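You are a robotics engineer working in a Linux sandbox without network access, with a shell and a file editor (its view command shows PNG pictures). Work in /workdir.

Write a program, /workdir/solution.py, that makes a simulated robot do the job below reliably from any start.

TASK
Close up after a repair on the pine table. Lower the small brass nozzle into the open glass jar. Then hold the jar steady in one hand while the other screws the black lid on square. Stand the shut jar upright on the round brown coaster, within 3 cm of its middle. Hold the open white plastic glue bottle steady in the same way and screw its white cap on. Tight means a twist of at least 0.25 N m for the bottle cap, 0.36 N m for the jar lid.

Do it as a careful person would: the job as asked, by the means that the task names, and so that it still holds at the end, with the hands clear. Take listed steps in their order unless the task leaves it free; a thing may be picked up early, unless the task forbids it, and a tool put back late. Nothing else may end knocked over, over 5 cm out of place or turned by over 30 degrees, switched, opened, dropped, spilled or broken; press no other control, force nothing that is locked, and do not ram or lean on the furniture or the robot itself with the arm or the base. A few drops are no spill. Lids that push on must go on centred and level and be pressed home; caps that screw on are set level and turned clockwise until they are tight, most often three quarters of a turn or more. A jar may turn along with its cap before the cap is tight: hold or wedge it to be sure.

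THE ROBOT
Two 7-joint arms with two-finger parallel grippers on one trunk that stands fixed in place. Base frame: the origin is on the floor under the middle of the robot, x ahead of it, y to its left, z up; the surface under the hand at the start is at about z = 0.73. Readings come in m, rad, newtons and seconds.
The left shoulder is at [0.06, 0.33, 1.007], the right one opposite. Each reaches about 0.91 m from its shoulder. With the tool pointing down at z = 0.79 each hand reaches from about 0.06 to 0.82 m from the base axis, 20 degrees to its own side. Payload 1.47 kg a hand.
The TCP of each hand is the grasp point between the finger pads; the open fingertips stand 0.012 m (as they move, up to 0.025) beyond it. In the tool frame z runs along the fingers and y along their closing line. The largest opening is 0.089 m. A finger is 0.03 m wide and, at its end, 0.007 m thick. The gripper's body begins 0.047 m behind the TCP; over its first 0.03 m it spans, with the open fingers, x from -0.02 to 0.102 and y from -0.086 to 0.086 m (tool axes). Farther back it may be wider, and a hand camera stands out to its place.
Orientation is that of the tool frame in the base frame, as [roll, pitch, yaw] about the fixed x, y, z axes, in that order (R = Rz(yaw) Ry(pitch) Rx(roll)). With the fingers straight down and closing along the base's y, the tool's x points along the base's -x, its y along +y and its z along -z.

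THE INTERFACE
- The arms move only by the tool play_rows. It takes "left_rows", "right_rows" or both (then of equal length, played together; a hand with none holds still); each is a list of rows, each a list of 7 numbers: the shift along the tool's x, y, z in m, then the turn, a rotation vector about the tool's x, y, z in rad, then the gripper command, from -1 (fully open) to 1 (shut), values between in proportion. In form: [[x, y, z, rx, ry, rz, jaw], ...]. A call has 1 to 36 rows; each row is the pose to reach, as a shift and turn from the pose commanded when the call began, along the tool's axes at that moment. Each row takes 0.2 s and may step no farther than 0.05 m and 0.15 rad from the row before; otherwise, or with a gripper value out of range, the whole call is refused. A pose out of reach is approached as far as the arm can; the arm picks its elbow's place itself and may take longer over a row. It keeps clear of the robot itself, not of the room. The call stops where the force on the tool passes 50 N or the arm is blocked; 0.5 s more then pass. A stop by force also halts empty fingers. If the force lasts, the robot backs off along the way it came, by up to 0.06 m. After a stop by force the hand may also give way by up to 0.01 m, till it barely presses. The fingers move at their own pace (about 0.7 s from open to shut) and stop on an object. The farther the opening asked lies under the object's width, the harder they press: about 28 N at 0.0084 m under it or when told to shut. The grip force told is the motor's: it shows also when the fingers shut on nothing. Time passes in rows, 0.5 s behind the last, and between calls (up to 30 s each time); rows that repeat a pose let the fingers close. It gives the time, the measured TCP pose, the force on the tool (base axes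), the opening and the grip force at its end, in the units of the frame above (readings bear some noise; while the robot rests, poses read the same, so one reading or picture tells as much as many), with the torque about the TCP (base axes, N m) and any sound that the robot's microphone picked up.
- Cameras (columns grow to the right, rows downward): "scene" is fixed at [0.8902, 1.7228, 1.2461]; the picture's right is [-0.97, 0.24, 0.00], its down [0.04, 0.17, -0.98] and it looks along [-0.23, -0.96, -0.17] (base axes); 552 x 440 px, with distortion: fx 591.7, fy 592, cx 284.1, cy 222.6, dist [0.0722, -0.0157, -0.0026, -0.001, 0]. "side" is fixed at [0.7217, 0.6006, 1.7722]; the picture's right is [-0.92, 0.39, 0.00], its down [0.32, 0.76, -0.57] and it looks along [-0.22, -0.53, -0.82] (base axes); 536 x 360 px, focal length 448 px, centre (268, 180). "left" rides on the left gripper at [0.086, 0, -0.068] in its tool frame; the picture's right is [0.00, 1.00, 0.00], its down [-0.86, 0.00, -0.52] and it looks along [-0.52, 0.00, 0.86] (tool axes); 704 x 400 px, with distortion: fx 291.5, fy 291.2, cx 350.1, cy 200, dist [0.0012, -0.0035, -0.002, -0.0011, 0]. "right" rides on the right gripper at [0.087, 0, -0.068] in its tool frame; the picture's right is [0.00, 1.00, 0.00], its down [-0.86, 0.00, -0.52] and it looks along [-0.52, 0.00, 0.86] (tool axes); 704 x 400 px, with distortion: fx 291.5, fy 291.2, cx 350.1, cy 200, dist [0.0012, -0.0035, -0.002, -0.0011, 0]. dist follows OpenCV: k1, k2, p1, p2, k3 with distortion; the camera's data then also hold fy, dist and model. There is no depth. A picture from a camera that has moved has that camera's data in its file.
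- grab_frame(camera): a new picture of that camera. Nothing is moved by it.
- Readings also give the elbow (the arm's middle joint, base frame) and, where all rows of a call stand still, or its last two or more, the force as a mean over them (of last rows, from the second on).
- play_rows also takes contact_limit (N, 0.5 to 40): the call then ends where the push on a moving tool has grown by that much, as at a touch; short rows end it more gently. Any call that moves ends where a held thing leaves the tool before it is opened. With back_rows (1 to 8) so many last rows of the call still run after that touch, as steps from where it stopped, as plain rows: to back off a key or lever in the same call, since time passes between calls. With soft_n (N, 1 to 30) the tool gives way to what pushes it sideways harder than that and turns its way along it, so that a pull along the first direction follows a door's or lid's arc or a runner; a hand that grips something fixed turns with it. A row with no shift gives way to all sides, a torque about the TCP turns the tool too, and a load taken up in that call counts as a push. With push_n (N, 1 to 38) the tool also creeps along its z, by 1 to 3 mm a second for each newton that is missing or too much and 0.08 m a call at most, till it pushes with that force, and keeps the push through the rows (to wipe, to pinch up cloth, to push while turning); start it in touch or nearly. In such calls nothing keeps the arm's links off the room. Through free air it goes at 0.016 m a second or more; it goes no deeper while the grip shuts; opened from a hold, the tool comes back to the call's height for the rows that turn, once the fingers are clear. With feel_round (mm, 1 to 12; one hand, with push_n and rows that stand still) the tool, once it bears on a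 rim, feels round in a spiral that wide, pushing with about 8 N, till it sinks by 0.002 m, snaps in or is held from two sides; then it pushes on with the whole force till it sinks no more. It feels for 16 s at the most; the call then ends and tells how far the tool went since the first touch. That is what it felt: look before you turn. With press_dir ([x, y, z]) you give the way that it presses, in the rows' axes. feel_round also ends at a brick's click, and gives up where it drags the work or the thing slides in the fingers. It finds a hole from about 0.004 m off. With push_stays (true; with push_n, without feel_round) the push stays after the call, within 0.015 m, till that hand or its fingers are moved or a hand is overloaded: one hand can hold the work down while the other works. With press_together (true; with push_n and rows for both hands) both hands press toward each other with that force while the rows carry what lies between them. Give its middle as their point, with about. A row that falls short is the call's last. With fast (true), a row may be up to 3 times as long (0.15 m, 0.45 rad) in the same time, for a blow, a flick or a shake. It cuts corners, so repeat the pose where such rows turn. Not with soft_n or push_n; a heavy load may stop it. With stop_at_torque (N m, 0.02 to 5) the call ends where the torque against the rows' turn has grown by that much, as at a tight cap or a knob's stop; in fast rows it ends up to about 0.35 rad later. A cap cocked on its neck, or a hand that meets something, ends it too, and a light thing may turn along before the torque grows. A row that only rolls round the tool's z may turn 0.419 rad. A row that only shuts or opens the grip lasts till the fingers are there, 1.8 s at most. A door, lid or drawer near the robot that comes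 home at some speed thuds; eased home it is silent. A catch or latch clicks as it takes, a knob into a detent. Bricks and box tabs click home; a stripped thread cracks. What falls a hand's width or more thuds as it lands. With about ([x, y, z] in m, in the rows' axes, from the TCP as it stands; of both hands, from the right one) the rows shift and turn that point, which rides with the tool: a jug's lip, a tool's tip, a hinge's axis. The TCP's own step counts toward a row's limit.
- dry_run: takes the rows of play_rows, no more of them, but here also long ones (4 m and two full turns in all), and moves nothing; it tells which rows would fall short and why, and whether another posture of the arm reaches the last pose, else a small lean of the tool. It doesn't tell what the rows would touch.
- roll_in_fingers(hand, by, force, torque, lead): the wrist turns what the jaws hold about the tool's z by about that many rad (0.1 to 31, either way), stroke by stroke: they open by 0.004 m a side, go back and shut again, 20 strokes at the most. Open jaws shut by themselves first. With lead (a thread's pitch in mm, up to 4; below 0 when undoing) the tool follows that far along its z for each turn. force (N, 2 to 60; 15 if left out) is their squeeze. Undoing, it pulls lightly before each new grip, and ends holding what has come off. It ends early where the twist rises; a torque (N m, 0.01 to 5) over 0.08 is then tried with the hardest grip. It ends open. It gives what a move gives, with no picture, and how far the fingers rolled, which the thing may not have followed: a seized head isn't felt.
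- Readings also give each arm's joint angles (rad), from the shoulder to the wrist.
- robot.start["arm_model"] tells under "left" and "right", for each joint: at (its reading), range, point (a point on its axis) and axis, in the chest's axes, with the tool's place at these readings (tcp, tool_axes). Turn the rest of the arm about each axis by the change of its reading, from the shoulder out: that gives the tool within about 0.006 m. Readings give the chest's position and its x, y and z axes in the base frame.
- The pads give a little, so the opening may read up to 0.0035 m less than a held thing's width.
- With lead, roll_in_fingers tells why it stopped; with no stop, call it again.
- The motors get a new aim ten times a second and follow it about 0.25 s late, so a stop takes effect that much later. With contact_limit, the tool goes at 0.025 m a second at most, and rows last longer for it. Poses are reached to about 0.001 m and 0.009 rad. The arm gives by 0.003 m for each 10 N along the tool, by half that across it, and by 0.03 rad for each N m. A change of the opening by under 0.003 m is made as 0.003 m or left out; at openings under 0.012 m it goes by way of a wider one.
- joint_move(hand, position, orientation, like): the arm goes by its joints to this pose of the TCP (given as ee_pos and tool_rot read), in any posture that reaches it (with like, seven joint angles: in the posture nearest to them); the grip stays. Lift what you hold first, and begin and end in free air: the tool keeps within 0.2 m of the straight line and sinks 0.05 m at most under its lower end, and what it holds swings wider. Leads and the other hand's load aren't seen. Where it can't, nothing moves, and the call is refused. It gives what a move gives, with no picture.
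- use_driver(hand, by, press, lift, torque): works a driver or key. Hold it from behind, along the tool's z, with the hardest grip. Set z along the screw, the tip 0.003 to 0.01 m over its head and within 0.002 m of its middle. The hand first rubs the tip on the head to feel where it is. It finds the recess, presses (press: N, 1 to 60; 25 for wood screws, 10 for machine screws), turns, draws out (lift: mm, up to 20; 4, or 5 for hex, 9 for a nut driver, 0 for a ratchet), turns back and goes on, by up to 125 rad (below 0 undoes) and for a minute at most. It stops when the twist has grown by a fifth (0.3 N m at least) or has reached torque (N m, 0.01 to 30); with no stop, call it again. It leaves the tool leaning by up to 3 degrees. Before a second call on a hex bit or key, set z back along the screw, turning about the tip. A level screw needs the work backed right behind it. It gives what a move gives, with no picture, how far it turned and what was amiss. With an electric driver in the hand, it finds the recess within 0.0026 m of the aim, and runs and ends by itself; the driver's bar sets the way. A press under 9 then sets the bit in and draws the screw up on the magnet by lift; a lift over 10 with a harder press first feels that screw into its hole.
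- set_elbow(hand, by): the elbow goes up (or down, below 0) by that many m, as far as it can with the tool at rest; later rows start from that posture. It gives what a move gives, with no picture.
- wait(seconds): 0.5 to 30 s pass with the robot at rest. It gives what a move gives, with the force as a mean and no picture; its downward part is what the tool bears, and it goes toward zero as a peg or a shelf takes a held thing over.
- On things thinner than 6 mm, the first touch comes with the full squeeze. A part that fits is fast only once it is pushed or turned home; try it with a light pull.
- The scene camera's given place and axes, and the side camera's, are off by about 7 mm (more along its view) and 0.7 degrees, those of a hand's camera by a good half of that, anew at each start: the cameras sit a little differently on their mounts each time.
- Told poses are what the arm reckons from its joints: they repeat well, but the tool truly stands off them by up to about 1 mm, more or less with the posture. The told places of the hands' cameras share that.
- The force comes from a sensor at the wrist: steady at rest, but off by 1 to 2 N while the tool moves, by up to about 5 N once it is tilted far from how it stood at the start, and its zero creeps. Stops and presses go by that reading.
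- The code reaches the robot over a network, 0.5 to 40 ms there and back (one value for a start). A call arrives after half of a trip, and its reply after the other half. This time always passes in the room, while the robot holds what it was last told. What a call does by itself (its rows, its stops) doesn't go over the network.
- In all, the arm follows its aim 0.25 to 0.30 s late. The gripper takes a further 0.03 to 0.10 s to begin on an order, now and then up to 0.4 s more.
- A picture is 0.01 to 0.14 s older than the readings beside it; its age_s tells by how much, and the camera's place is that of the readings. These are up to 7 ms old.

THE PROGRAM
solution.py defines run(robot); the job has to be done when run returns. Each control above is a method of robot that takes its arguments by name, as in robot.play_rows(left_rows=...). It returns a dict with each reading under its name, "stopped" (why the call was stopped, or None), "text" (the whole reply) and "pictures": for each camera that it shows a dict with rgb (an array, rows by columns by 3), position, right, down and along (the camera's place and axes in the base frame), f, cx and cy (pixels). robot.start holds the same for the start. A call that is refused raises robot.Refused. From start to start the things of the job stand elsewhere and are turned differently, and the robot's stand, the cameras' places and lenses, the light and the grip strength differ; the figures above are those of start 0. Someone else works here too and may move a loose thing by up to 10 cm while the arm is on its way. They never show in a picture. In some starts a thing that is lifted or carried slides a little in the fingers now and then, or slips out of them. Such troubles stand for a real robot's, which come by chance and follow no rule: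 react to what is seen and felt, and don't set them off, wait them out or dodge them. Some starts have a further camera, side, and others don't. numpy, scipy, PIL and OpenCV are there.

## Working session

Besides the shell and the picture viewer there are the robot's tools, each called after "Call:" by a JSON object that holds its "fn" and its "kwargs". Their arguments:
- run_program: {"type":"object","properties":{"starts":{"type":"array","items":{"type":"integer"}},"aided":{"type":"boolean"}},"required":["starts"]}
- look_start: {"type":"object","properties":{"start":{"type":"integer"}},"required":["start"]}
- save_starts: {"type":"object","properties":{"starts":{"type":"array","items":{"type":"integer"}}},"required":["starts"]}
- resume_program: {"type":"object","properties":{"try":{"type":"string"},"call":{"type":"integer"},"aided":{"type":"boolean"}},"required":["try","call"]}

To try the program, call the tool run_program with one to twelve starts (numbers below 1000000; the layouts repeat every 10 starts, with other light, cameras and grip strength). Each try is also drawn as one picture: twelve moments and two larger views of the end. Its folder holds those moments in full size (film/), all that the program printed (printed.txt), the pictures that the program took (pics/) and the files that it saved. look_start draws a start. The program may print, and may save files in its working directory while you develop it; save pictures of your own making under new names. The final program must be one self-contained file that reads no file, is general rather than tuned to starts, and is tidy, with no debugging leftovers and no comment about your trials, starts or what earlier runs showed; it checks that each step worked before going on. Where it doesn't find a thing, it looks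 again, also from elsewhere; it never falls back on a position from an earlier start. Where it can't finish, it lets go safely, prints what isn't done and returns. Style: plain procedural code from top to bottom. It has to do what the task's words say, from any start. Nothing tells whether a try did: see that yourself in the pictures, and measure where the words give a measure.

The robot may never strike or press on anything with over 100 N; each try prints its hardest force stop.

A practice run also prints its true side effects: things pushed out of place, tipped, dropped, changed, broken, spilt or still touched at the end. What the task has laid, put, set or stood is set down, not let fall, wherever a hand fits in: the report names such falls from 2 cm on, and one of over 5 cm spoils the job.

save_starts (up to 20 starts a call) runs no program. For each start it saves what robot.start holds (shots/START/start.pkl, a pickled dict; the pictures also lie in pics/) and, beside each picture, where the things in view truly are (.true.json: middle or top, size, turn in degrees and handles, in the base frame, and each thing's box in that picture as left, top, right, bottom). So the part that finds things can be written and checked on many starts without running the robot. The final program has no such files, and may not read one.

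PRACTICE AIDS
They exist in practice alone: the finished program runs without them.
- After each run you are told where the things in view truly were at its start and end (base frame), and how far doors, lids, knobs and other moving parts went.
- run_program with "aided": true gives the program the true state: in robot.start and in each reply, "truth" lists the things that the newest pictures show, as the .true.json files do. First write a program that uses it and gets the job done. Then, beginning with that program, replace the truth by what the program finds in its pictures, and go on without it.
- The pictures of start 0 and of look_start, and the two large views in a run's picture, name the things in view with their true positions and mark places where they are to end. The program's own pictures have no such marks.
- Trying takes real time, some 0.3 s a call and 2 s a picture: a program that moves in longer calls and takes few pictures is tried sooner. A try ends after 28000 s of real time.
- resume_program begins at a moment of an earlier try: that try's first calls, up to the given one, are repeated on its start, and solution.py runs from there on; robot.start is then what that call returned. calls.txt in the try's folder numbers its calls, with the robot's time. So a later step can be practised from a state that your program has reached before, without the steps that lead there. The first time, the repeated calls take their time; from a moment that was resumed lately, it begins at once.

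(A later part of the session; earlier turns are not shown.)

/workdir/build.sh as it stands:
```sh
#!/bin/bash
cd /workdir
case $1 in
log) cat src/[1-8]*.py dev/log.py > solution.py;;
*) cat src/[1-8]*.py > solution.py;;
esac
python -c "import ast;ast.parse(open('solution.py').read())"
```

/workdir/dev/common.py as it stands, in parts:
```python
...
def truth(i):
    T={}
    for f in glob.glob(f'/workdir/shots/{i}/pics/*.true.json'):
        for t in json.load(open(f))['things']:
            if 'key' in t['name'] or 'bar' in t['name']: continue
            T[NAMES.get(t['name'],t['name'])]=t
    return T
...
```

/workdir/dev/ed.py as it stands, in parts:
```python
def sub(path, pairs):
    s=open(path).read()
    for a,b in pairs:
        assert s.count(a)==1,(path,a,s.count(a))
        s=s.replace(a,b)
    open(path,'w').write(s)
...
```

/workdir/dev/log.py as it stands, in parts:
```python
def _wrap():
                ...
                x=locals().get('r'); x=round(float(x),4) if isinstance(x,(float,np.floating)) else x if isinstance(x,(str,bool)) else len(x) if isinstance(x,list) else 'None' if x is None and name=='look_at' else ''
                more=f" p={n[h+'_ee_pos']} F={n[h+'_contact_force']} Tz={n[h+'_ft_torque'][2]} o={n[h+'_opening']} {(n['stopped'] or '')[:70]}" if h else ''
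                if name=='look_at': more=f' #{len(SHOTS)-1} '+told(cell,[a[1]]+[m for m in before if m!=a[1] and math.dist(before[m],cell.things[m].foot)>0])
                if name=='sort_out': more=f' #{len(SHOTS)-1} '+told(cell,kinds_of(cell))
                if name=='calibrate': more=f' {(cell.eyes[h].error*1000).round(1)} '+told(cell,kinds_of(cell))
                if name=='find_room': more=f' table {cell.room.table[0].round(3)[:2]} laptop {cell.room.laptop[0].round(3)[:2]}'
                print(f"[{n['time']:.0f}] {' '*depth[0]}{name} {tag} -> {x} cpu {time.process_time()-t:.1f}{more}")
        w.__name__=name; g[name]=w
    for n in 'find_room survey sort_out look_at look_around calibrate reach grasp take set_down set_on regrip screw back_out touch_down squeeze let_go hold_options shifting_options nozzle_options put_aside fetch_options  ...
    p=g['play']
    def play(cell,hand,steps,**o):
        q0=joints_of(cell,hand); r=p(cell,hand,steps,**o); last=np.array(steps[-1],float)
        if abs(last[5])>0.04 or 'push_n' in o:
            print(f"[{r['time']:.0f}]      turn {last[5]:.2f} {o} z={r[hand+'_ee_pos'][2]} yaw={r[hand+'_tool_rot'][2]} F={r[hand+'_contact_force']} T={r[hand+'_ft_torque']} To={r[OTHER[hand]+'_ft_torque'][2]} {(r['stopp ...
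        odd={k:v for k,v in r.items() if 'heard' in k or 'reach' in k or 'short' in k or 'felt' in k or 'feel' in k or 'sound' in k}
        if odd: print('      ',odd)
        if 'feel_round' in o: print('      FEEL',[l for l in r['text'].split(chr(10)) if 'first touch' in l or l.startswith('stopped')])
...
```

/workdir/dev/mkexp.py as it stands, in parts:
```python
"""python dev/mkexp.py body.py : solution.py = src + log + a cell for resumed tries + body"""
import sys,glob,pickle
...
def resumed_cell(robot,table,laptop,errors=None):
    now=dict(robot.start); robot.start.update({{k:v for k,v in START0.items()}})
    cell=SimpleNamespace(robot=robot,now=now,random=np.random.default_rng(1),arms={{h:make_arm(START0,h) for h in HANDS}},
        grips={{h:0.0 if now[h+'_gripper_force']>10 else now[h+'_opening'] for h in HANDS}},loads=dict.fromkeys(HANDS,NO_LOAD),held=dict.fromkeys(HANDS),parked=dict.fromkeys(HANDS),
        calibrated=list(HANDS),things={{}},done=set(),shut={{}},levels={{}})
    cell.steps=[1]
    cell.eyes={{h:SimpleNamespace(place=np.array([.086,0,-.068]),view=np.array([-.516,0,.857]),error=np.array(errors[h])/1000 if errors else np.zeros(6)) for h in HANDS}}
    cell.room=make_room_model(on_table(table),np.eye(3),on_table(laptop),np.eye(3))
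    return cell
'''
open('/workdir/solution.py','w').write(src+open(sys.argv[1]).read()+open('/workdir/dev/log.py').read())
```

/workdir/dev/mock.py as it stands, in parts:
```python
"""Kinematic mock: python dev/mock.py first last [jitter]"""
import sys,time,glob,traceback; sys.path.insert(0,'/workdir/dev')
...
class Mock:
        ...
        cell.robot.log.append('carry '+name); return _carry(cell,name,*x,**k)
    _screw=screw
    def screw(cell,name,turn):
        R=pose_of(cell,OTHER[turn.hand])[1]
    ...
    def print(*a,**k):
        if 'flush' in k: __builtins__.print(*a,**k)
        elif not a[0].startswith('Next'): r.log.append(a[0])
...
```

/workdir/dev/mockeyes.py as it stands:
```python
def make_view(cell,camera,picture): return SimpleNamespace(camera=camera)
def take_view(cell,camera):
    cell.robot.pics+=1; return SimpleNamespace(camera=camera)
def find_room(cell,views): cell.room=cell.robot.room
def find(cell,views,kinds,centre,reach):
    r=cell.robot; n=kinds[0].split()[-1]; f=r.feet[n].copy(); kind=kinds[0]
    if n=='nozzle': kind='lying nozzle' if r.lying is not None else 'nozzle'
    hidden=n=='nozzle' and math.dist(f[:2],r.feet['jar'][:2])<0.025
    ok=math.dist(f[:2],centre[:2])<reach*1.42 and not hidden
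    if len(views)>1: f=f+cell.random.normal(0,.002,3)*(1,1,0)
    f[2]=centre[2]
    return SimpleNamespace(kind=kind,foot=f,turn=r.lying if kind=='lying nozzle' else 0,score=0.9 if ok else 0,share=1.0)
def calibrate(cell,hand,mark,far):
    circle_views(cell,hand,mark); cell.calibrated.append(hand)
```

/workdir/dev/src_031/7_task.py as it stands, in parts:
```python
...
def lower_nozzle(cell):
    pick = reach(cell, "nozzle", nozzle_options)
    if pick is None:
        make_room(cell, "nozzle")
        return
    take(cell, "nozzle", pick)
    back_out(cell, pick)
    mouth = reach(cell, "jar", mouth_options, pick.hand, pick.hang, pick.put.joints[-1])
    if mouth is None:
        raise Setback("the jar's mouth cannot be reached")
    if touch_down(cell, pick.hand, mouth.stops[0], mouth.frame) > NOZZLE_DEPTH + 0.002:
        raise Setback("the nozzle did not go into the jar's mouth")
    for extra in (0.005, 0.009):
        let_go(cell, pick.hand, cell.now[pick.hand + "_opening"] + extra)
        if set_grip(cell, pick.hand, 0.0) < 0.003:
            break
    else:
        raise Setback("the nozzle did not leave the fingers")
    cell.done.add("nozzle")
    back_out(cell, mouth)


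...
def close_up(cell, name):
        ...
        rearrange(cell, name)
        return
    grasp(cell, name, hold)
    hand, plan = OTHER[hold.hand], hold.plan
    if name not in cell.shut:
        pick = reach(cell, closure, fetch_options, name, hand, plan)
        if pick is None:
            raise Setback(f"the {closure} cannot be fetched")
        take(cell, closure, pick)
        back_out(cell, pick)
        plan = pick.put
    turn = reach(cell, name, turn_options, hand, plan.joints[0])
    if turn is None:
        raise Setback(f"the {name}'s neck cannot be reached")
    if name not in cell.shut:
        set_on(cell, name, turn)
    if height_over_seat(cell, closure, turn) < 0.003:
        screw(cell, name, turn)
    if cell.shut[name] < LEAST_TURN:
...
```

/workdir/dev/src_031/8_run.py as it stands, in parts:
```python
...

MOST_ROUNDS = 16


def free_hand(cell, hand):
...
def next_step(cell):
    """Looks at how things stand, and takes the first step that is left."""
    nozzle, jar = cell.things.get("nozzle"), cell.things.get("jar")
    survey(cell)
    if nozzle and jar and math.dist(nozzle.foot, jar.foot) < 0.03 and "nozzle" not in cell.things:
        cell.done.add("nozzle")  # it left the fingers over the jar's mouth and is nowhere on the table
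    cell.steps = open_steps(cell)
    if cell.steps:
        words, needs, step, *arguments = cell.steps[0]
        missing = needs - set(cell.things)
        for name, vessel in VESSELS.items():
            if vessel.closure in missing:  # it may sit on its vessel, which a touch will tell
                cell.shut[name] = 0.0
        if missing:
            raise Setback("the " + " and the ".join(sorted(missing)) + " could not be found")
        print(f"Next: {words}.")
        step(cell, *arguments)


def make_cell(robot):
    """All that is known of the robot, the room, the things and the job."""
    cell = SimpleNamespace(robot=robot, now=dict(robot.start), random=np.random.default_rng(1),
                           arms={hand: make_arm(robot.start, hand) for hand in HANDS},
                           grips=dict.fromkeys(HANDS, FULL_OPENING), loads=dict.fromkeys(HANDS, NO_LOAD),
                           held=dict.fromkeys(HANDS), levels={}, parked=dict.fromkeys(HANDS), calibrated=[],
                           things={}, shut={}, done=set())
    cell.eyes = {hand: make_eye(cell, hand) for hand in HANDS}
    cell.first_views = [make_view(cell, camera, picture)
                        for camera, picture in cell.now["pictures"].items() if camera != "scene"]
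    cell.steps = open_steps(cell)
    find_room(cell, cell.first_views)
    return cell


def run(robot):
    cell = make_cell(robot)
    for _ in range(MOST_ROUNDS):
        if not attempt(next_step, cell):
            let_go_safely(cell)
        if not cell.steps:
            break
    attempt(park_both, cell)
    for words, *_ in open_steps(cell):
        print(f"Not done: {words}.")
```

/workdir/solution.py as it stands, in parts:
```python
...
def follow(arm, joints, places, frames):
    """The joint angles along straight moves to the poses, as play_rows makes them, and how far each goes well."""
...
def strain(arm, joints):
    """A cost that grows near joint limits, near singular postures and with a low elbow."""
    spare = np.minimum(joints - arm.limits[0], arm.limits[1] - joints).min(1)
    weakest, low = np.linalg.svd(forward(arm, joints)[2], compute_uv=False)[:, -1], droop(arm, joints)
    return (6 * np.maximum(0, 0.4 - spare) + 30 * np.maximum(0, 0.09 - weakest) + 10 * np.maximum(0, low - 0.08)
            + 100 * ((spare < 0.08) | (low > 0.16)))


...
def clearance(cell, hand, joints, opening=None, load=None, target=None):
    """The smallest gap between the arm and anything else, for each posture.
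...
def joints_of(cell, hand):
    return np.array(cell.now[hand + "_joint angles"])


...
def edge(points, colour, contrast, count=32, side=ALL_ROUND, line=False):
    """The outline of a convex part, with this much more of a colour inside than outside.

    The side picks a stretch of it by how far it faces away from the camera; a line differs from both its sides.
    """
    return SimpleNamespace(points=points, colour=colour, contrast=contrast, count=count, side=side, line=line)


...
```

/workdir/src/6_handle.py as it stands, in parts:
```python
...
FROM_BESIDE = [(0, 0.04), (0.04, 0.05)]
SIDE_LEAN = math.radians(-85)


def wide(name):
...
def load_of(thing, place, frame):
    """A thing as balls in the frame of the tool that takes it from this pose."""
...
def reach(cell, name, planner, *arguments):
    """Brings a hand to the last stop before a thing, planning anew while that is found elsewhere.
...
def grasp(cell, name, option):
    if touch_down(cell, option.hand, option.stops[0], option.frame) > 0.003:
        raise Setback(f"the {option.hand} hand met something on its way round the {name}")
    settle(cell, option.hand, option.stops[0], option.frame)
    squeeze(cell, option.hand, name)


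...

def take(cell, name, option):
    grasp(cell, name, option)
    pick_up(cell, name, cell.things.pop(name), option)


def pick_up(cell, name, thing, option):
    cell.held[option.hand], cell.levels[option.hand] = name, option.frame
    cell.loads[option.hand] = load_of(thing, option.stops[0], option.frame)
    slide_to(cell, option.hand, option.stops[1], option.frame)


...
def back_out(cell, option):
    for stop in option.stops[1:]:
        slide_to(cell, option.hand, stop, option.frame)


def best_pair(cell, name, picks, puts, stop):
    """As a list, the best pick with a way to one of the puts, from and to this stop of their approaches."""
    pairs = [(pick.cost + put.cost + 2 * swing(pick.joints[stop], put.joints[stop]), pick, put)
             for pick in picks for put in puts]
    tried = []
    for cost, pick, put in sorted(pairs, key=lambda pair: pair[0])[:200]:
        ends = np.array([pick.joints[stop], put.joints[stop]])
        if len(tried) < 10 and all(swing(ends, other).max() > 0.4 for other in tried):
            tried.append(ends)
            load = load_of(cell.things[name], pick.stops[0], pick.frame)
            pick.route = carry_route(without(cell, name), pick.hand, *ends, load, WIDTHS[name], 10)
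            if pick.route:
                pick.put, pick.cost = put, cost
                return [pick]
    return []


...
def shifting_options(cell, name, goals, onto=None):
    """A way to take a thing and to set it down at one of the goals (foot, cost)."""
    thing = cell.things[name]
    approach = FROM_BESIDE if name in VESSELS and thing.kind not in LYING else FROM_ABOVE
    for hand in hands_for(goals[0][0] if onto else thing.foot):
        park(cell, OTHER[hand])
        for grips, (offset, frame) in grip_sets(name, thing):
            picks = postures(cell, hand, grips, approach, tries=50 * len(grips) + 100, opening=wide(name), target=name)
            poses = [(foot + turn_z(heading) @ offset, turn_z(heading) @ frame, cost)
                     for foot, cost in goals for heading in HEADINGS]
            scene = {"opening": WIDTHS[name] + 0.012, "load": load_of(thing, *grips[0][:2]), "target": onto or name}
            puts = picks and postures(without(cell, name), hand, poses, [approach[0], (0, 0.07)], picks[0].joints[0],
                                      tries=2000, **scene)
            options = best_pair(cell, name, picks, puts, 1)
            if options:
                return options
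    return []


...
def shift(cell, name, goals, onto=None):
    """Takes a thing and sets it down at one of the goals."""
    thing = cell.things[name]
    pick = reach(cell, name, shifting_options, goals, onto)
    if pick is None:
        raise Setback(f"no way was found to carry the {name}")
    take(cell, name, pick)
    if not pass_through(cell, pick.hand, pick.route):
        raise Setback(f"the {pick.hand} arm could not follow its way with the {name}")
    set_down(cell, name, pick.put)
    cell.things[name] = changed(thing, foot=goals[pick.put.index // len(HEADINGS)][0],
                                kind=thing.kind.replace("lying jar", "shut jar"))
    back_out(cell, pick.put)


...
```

```bash
cd /workdir && cp solution.py dev/solution_031.py && python - <<'EOF'
import sys; sys.path.insert(0,'dev')
from ed import sub
sub('src/6_handle.py',[('''def take(cell, name, option):
    grasp(cell, name, option)
    pick_up(cell, name, cell.things.pop(name), option)


''',''),
('''def best_pair(cell''','''def inward_step(cell, thing, option):
    """A clear step away from the table's edge for the way up, so that a load is not held next to the edge."""
    arm, (middle, axes, half) = cell.arms[option.hand], cell.room.table
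    place, inner = (thing.foot - middle) @ axes[:, :2], half[:2] - EDGE_MARGIN
    steps = np.outer((1, 0.75, 0.5, 0.25), axes[:, :2] @ (np.clip(place, -inner, inner) - place))
    joints, frames = np.tile(joints_of(cell, option.hand), (4, 1)), np.tile(option.frame, (4, 1, 1))
    load, clear = load_of(thing, option.stops[0], option.frame), np.ones(4, bool)
    for stop in option.stops[1:]:
        track, good = follow(arm, joints, stop + steps, frames)
        gaps = clearance(cell, option.hand, track.reshape(-1, 7), load=load).reshape(good.shape)
        joints = track[:, -1]
        clear &= (good & (gaps > 0.01)).all(1) & (strain(arm, joints) < 50)
    return steps[np.argmax(clear)] * clear.any()


def fetch(cell, name, option):
    """Takes a small thing and lifts it out from among the others."""
    grasp(cell, name, option)
    thing = cell.things.pop(name)
    option.stops[1:] += inward_step(cell, thing, option)
    pick_up(cell, name, thing, option)
    back_out(cell, option)


def best_pair(cell'''),
('''SIDE_LEAN = math.radians(-85)
''','''SIDE_LEAN = math.radians(-85)
EDGE_MARGIN = 0.09
'''),
('''    thing = cell.things[name]
    pick = reach(cell, name, shifting_options, goals, onto)
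''','''    pick = reach(cell, name, shifting_options, goals, onto)
'''),
('''    take(cell, name, pick)
    if not pass_through''','''    grasp(cell, name, pick)
    thing = cell.things.pop(name)
    pick_up(cell, name, thing, pick)
    if not pass_through''')])
sub('src/7_task.py',[('''    take(cell, "nozzle", pick)
    back_out(cell, pick)
''','''    fetch(cell, "nozzle", pick)
'''),('''        take(cell, closure, pick)
        back_out(cell, pick)
''','''        fetch(cell, closure, pick)
''')])
sub('src/8_run.py',[('''MOST_ROUNDS = 16
''','''MOST_ROUNDS = 16
MOST_SEARCHES = 4
'''),('''        missing = needs - set(cell.things)
''','''        missing = needs - set(cell.things)
        cell.vain_searches = cell.vain_searches + 1 if missing else 0
'''),('things={}, shut={}, done=set())','things={}, shut={}, done=set(), vain_searches=0)'),
('''        if not cell.steps:
''','''        if not cell.steps or cell.vain_searches == MOST_SEARCHES:
''')])
sub('dev/log.py',[(' grasp take set_down',' grasp fetch set_down')])
sub('dev/mkexp.py',[('shut={{}},levels={{}})','shut={{}},levels={{}},vain_searches=0)')])
sub('dev/mock.py',[('''    _screw=screw
''','''    _in=inward_step
    def inward_step(cell,thing,option):
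        s=_in(cell,thing,option); m,a,h=cell.room.table; e=(h[:2]-np.abs((thing.foot-m)@a[:,:2])).min()
        if e<0.09: cell.robot.log.append(f'{thing.kind} edge {e:.3f} step {np.linalg.norm(s):.3f}')
        return s
    _screw=screw
''')])
EOF
grep -n "take(" src/*.py; awk 'length>120 {print FILENAME": "FNR": "length}' src/*.py
(OMP_NUM_THREADS=1 timeout 560 python dev/mock.py 0 9 > /tmp/m1.txt 2>&1 &) ; OMP_NUM_THREADS=1 timeout 560 python dev/mock.py 100 109 2 2>&1 | cut -c1-330; sleep 20; cut -c1-330 /tmp/m1.txt
```

```text
100 OK  end sim 404s calls 227 pics 37 cpu 19s ['lying nozzle edge 0.025 step 0.065', 'jar: left screws, stroke 1.91, hold heading 120', 'carry jar', 'cap edge 0.074 step 0.016', 'bottle: left screws, stroke 2.10, hold heading 15'] [('lid', array([0.469, 0.147])), ('bottle', array([0.717, 0.215]))]
101 OK  end sim 386s calls 219 pics 36 cpu 14s ['jar: left screws, stroke 1.53, hold heading 120', 'carry jar', 'bottle: left screws, stroke 2.10, hold heading 90'] [('coaster', array([ 0.767, -0.393])), ('bottle', array([0.527, 0.304]))]
102 OK  end sim 385s calls 216 pics 36 cpu 15s ['jar: left screws, stroke 1.72, hold heading 165', 'carry jar', 'bottle: right screws, stroke 2.10, hold heading -120'] [('coaster', array([ 0.836, -0.38 ])), ('lid', array([0.392, 0.108]))]
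103 OK  end sim 365s calls 206 pics 36 cpu 11s ['jar: right screws, stroke 1.72, hold heading -120', 'carry jar', 'cap edge 0.027 step 0.063', 'bottle: right screws, stroke 2.10, hold heading -90'] [('lid', array([ 0.285, -0.088])), ('nozzle', array([ 0.496, -0.319]))]
104 OK  end sim 400s calls 227 pics 37 cpu 22s ['lying nozzle edge 0.024 step 0.066', 'lid edge 0.070 step 0.020', 'jar: right screws, stroke 1.34, hold heading -120', 'carry jar', 'cap edge 0.070 step 0.020', 'bottle: left screws, stroke 2.10, hold heading 135'] [('coaster', array([ 0.758, -0.323])), ('nozzle', array([ 0.259, -
105 OK  end sim 448s calls 255 pics 41 cpu 25s ['carry nozzle', 'jar: right screws, stroke 1.15, hold heading -120', 'carry jar', 'cap edge 0.084 step 0.006', 'bottle: left screws, stroke 2.10, hold heading 120'] [('nozzle', array([ 0.406, -0.14 ])), ('bottle', array([0.377, 0.309]))]
106 OK  end sim 400s calls 226 pics 36 cpu 28s ['lid edge 0.043 step 0.047', 'jar: left screws, stroke 1.34, hold heading 120', 'carry jar', 'cap edge 0.080 step 0.010', 'bottle: left screws, stroke 2.10, hold heading 120'] [('coaster', array([ 0.796, -0.303])), ('lid', array([0.278, 0.197]))]
107 OK  end sim 495s calls 278 pics 47 cpu 77s ['lying nozzle edge 0.079 step 0.011', 'carry lid', 'jar: right screws, stroke 1.53, hold heading -105', 'carry jar', 'carry cap', 'cap edge 0.073 step 0.023', 'bottle: left screws, stroke 2.10, hold heading 105'] [('lid', array([0.453, 0.113])), ('cap', array([0.416, 0.224]))]
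108 BAD end sim 478s calls 246 pics 63 cpu 69s ['Setback: no way was found to take the nozzle.', 'Setback: no way was found to take the nozzle.', 'Setback: no way was found to take the nozzle.', 'jar: right screws, stroke 1.91, hold heading -105', 'carry jar', 'Setback: no way was found to carry the jar.', 'carry jar', 'Setback:
109 OK  end sim 475s calls 262 pics 47 cpu 27s ['Setback: no way was found to take the nozzle.', 'Setback: no way was found to take the nozzle.', 'carry nozzle', 'jar: right screws, stroke 1.91, hold heading -15', 'carry jar', 'bottle: right screws, stroke 2.10, hold heading -120'] [('jar', array([ 0.409, -0.278])), ('bottle', a
0 OK  end sim 402s calls 228 pics 37 cpu 17s ['nozzle edge 0.025 step 0.065', 'jar: left screws, stroke 1.15, hold heading 120', 'carry jar', 'cap edge 0.074 step 0.016', 'bottle: left screws, stroke 2.10, hold heading 0'] 
1 OK  end sim 391s calls 216 pics 37 cpu 18s ['jar: left screws, stroke 1.91, hold heading 120', 'carry jar', 'bottle: left screws, stroke 2.10, hold heading 15'] 
2 OK  end sim 389s calls 215 pics 37 cpu 14s ['jar: left screws, stroke 1.91, hold heading 165', 'carry jar', 'bottle: left screws, stroke 2.10, hold heading 120'] 
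3 OK  end sim 368s calls 210 pics 37 cpu 13s ['lid edge 0.027 step 0.047', 'jar: right screws, stroke 1.91, hold heading -120', 'carry jar', 'cap edge 0.027 step 0.063', 'bottle: right screws, stroke 2.10, hold heading -90'] 
4 OK  end sim 390s calls 219 pics 37 cpu 27s ['nozzle edge 0.030 step 0.060', 'lid edge 0.070 step 0.020', 'jar: right screws, stroke 1.34, hold heading -120', 'carry jar', 'cap edge 0.070 step 0.020', 'bottle: left screws, stroke 2.10, hold heading 135'] 
5 OK  end sim 378s calls 221 pics 37 cpu 19s ['jar: left screws, stroke 1.15, hold heading 105', 'carry jar', 'cap edge 0.084 step 0.006', 'bottle: left screws, stroke 2.10, hold heading 105'] 
6 OK  end sim 395s calls 230 pics 37 cpu 18s ['jar: left screws, stroke 1.15, hold heading 120', 'carry jar', 'cap edge 0.080 step 0.010', 'bottle: left screws, stroke 2.10, hold heading 120'] 
7 OK  end sim 443s calls 246 pics 42 cpu 47s ['nozzle edge 0.079 step 0.011', 'carry lid', 'jar: right screws, stroke 1.53, hold heading -105', 'carry jar', 'bottle: left screws, stroke 2.10, hold heading 105'] 
8 OK  end sim 389s calls 228 pics 37 cpu 28s ['lid edge 0.076 step 0.014', 'jar: right screws, stroke 1.53, hold heading -105', 'carry jar', 'cap edge 0.076 step 0.014', 'bottle: left screws, stroke 2.10, hold heading 135'] 
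9 OK  end sim 437s calls 255 pics 42 cpu 28s ['nozzle edge 0.050 step 0.040', 'carry lid', 'jar: right screws, stroke 1.53, hold heading -120', 'carry jar', 'bottle: left screws, stroke 2.10, hold heading 105'] 
```

```bash
cd /workdir && OMP_NUM_THREADS=1 timeout 560 python dev/mock.py 108 108 2 2>&1 | tr ',' '\n' | uniq | tail -22; python - <<'EOF'
import sys; sys.path.insert(0,'dev')
from common import *
for i in range(10):
    T={**truth(i),**truth(i+10)}; print(i,{n:T[n]['centre'][:2] for n in ('jar','coaster','nozzle')})
EOF
```

```text
 'Setback: no way was found to carry the jar.'
 'carry jar'
 'Setback: no way was found to carry the jar.'
 'carry jar'
 'Setback: no way was found to carry the jar.'
 'carry jar'
 'Setback: no way was found to carry the jar.'
 'carry jar'
 'Setback: no way was found to carry the jar.'
 'carry jar'
 'Setback: no way was found to carry the jar.'
 'carry jar'
 'Setback: no way was found to carry the jar.'
 'carry jar'
 'Setback: no way was found to carry the jar.'
 'Not done: stand the jar on the coaster.'
 'Not done: screw the cap on the bottle.'] [('coaster'
 array([ 0.89 
 -0.258]))
 ('lid'
 array([ 0.368
 -0.044]))]
0 {'jar': [0.447, 0.036], 'coaster': [0.877, -0.316], 'nozzle': [0.31, -0.048]}
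1 {'jar': [0.402, -0.032], 'coaster': [0.684, -0.351], 'nozzle': [0.336, -0.254]}
2 {'jar': [0.35, -0.053], 'coaster': [0.774, -0.378], 'nozzle': [0.522, -0.328]}
3 {'jar': [0.375, -0.143], 'coaster': [0.642, -0.435], 'nozzle': [0.479, -0.368]}
4 {'jar': [0.439, -0.212], 'coaster': [0.82, -0.385], 'nozzle': [0.265, -0.21]}
5 {'jar': [0.373, -0.065], 'coaster': [0.691, -0.341], 'nozzle': [0.381, -0.231]}
6 {'jar': [0.436, -0.122], 'coaster': [0.753, -0.354], 'nozzle': [0.328, 0.042]}
7 {'jar': [0.419, -0.228], 'coaster': [0.875, -0.418], 'nozzle': [0.364, -0.121]}
8 {'jar': [0.462, -0.211], 'coaster': [0.824, -0.292], 'nozzle': [0.423, -0.016]}
9 {'jar': [0.333, -0.272], 'coaster': [0.873, -0.451], 'nozzle': [0.61, -0.467]}
```

```bash
cd /workdir && ./build.sh && cp -r src dev/src_032 && cp solution.py dev/solution_032.py && diff dev/solution_031.py solution.py
```

```text
1055a1056
> EDGE_MARGIN = 0.09
1165,1169d1165
< def take(cell, name, option):
<     grasp(cell, name, option)
<     pick_up(cell, name, cell.things.pop(name), option)
< 
< 
1185a1182,1205
> def inward_step(cell, thing, option):
>     """A clear step away from the table's edge for the way up, so that a load is not held next to the edge."""
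>     arm, (middle, axes, half) = cell.arms[option.hand], cell.room.table
>     place, inner = (thing.foot - middle) @ axes[:, :2], half[:2] - EDGE_MARGIN
>     steps = np.outer((1, 0.75, 0.5, 0.25), axes[:, :2] @ (np.clip(place, -inner, inner) - place))
>     joints, frames = np.tile(joints_of(cell, option.hand), (4, 1)), np.tile(option.frame, (4, 1, 1))
>     load, clear = load_of(thing, option.stops[0], option.frame), np.ones(4, bool)
>     for stop in option.stops[1:]:
>         track, good = follow(arm, joints, stop + steps, frames)
>         gaps = clearance(cell, option.hand, track.reshape(-1, 7), load=load).reshape(good.shape)
>         joints = track[:, -1]
>         clear &= (good & (gaps > 0.01)).all(1) & (strain(arm, joints) < 50)
>     return steps[np.argmax(clear)] * clear.any()
> 
> 
> def fetch(cell, name, option):
>     """Takes a small thing and lifts it out from among the others."""
>     grasp(cell, name, option)
>     thing = cell.things.pop(name)
>     option.stops[1:] += inward_step(cell, thing, option)
>     pick_up(cell, name, thing, option)
>     back_out(cell, option)
> 
> 
1255d1274
<     thing = cell.things[name]
1259c1278,1280
<     take(cell, name, pick)
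---
>     grasp(cell, name, pick)
>     thing = cell.things.pop(name)
>     pick_up(cell, name, thing, pick)
1344,1345c1365
<     take(cell, "nozzle", pick)
<     back_out(cell, pick)
---
>     fetch(cell, "nozzle", pick)
1528,1529c1548
<         take(cell, closure, pick)
<         back_out(cell, pick)
---
>         fetch(cell, closure, pick)
1566a1586
> MOST_SEARCHES = 4
1611a1632
>         cell.vain_searches = cell.vain_searches + 1 if missing else 0
1627c1648
<                            things={}, shut={}, done=set())
---
>                            things={}, shut={}, done=set(), vain_searches=0)
1641c1662
<         if not cell.steps:
---
>         if not cell.steps or cell.vain_searches == MOST_SEARCHES:
```

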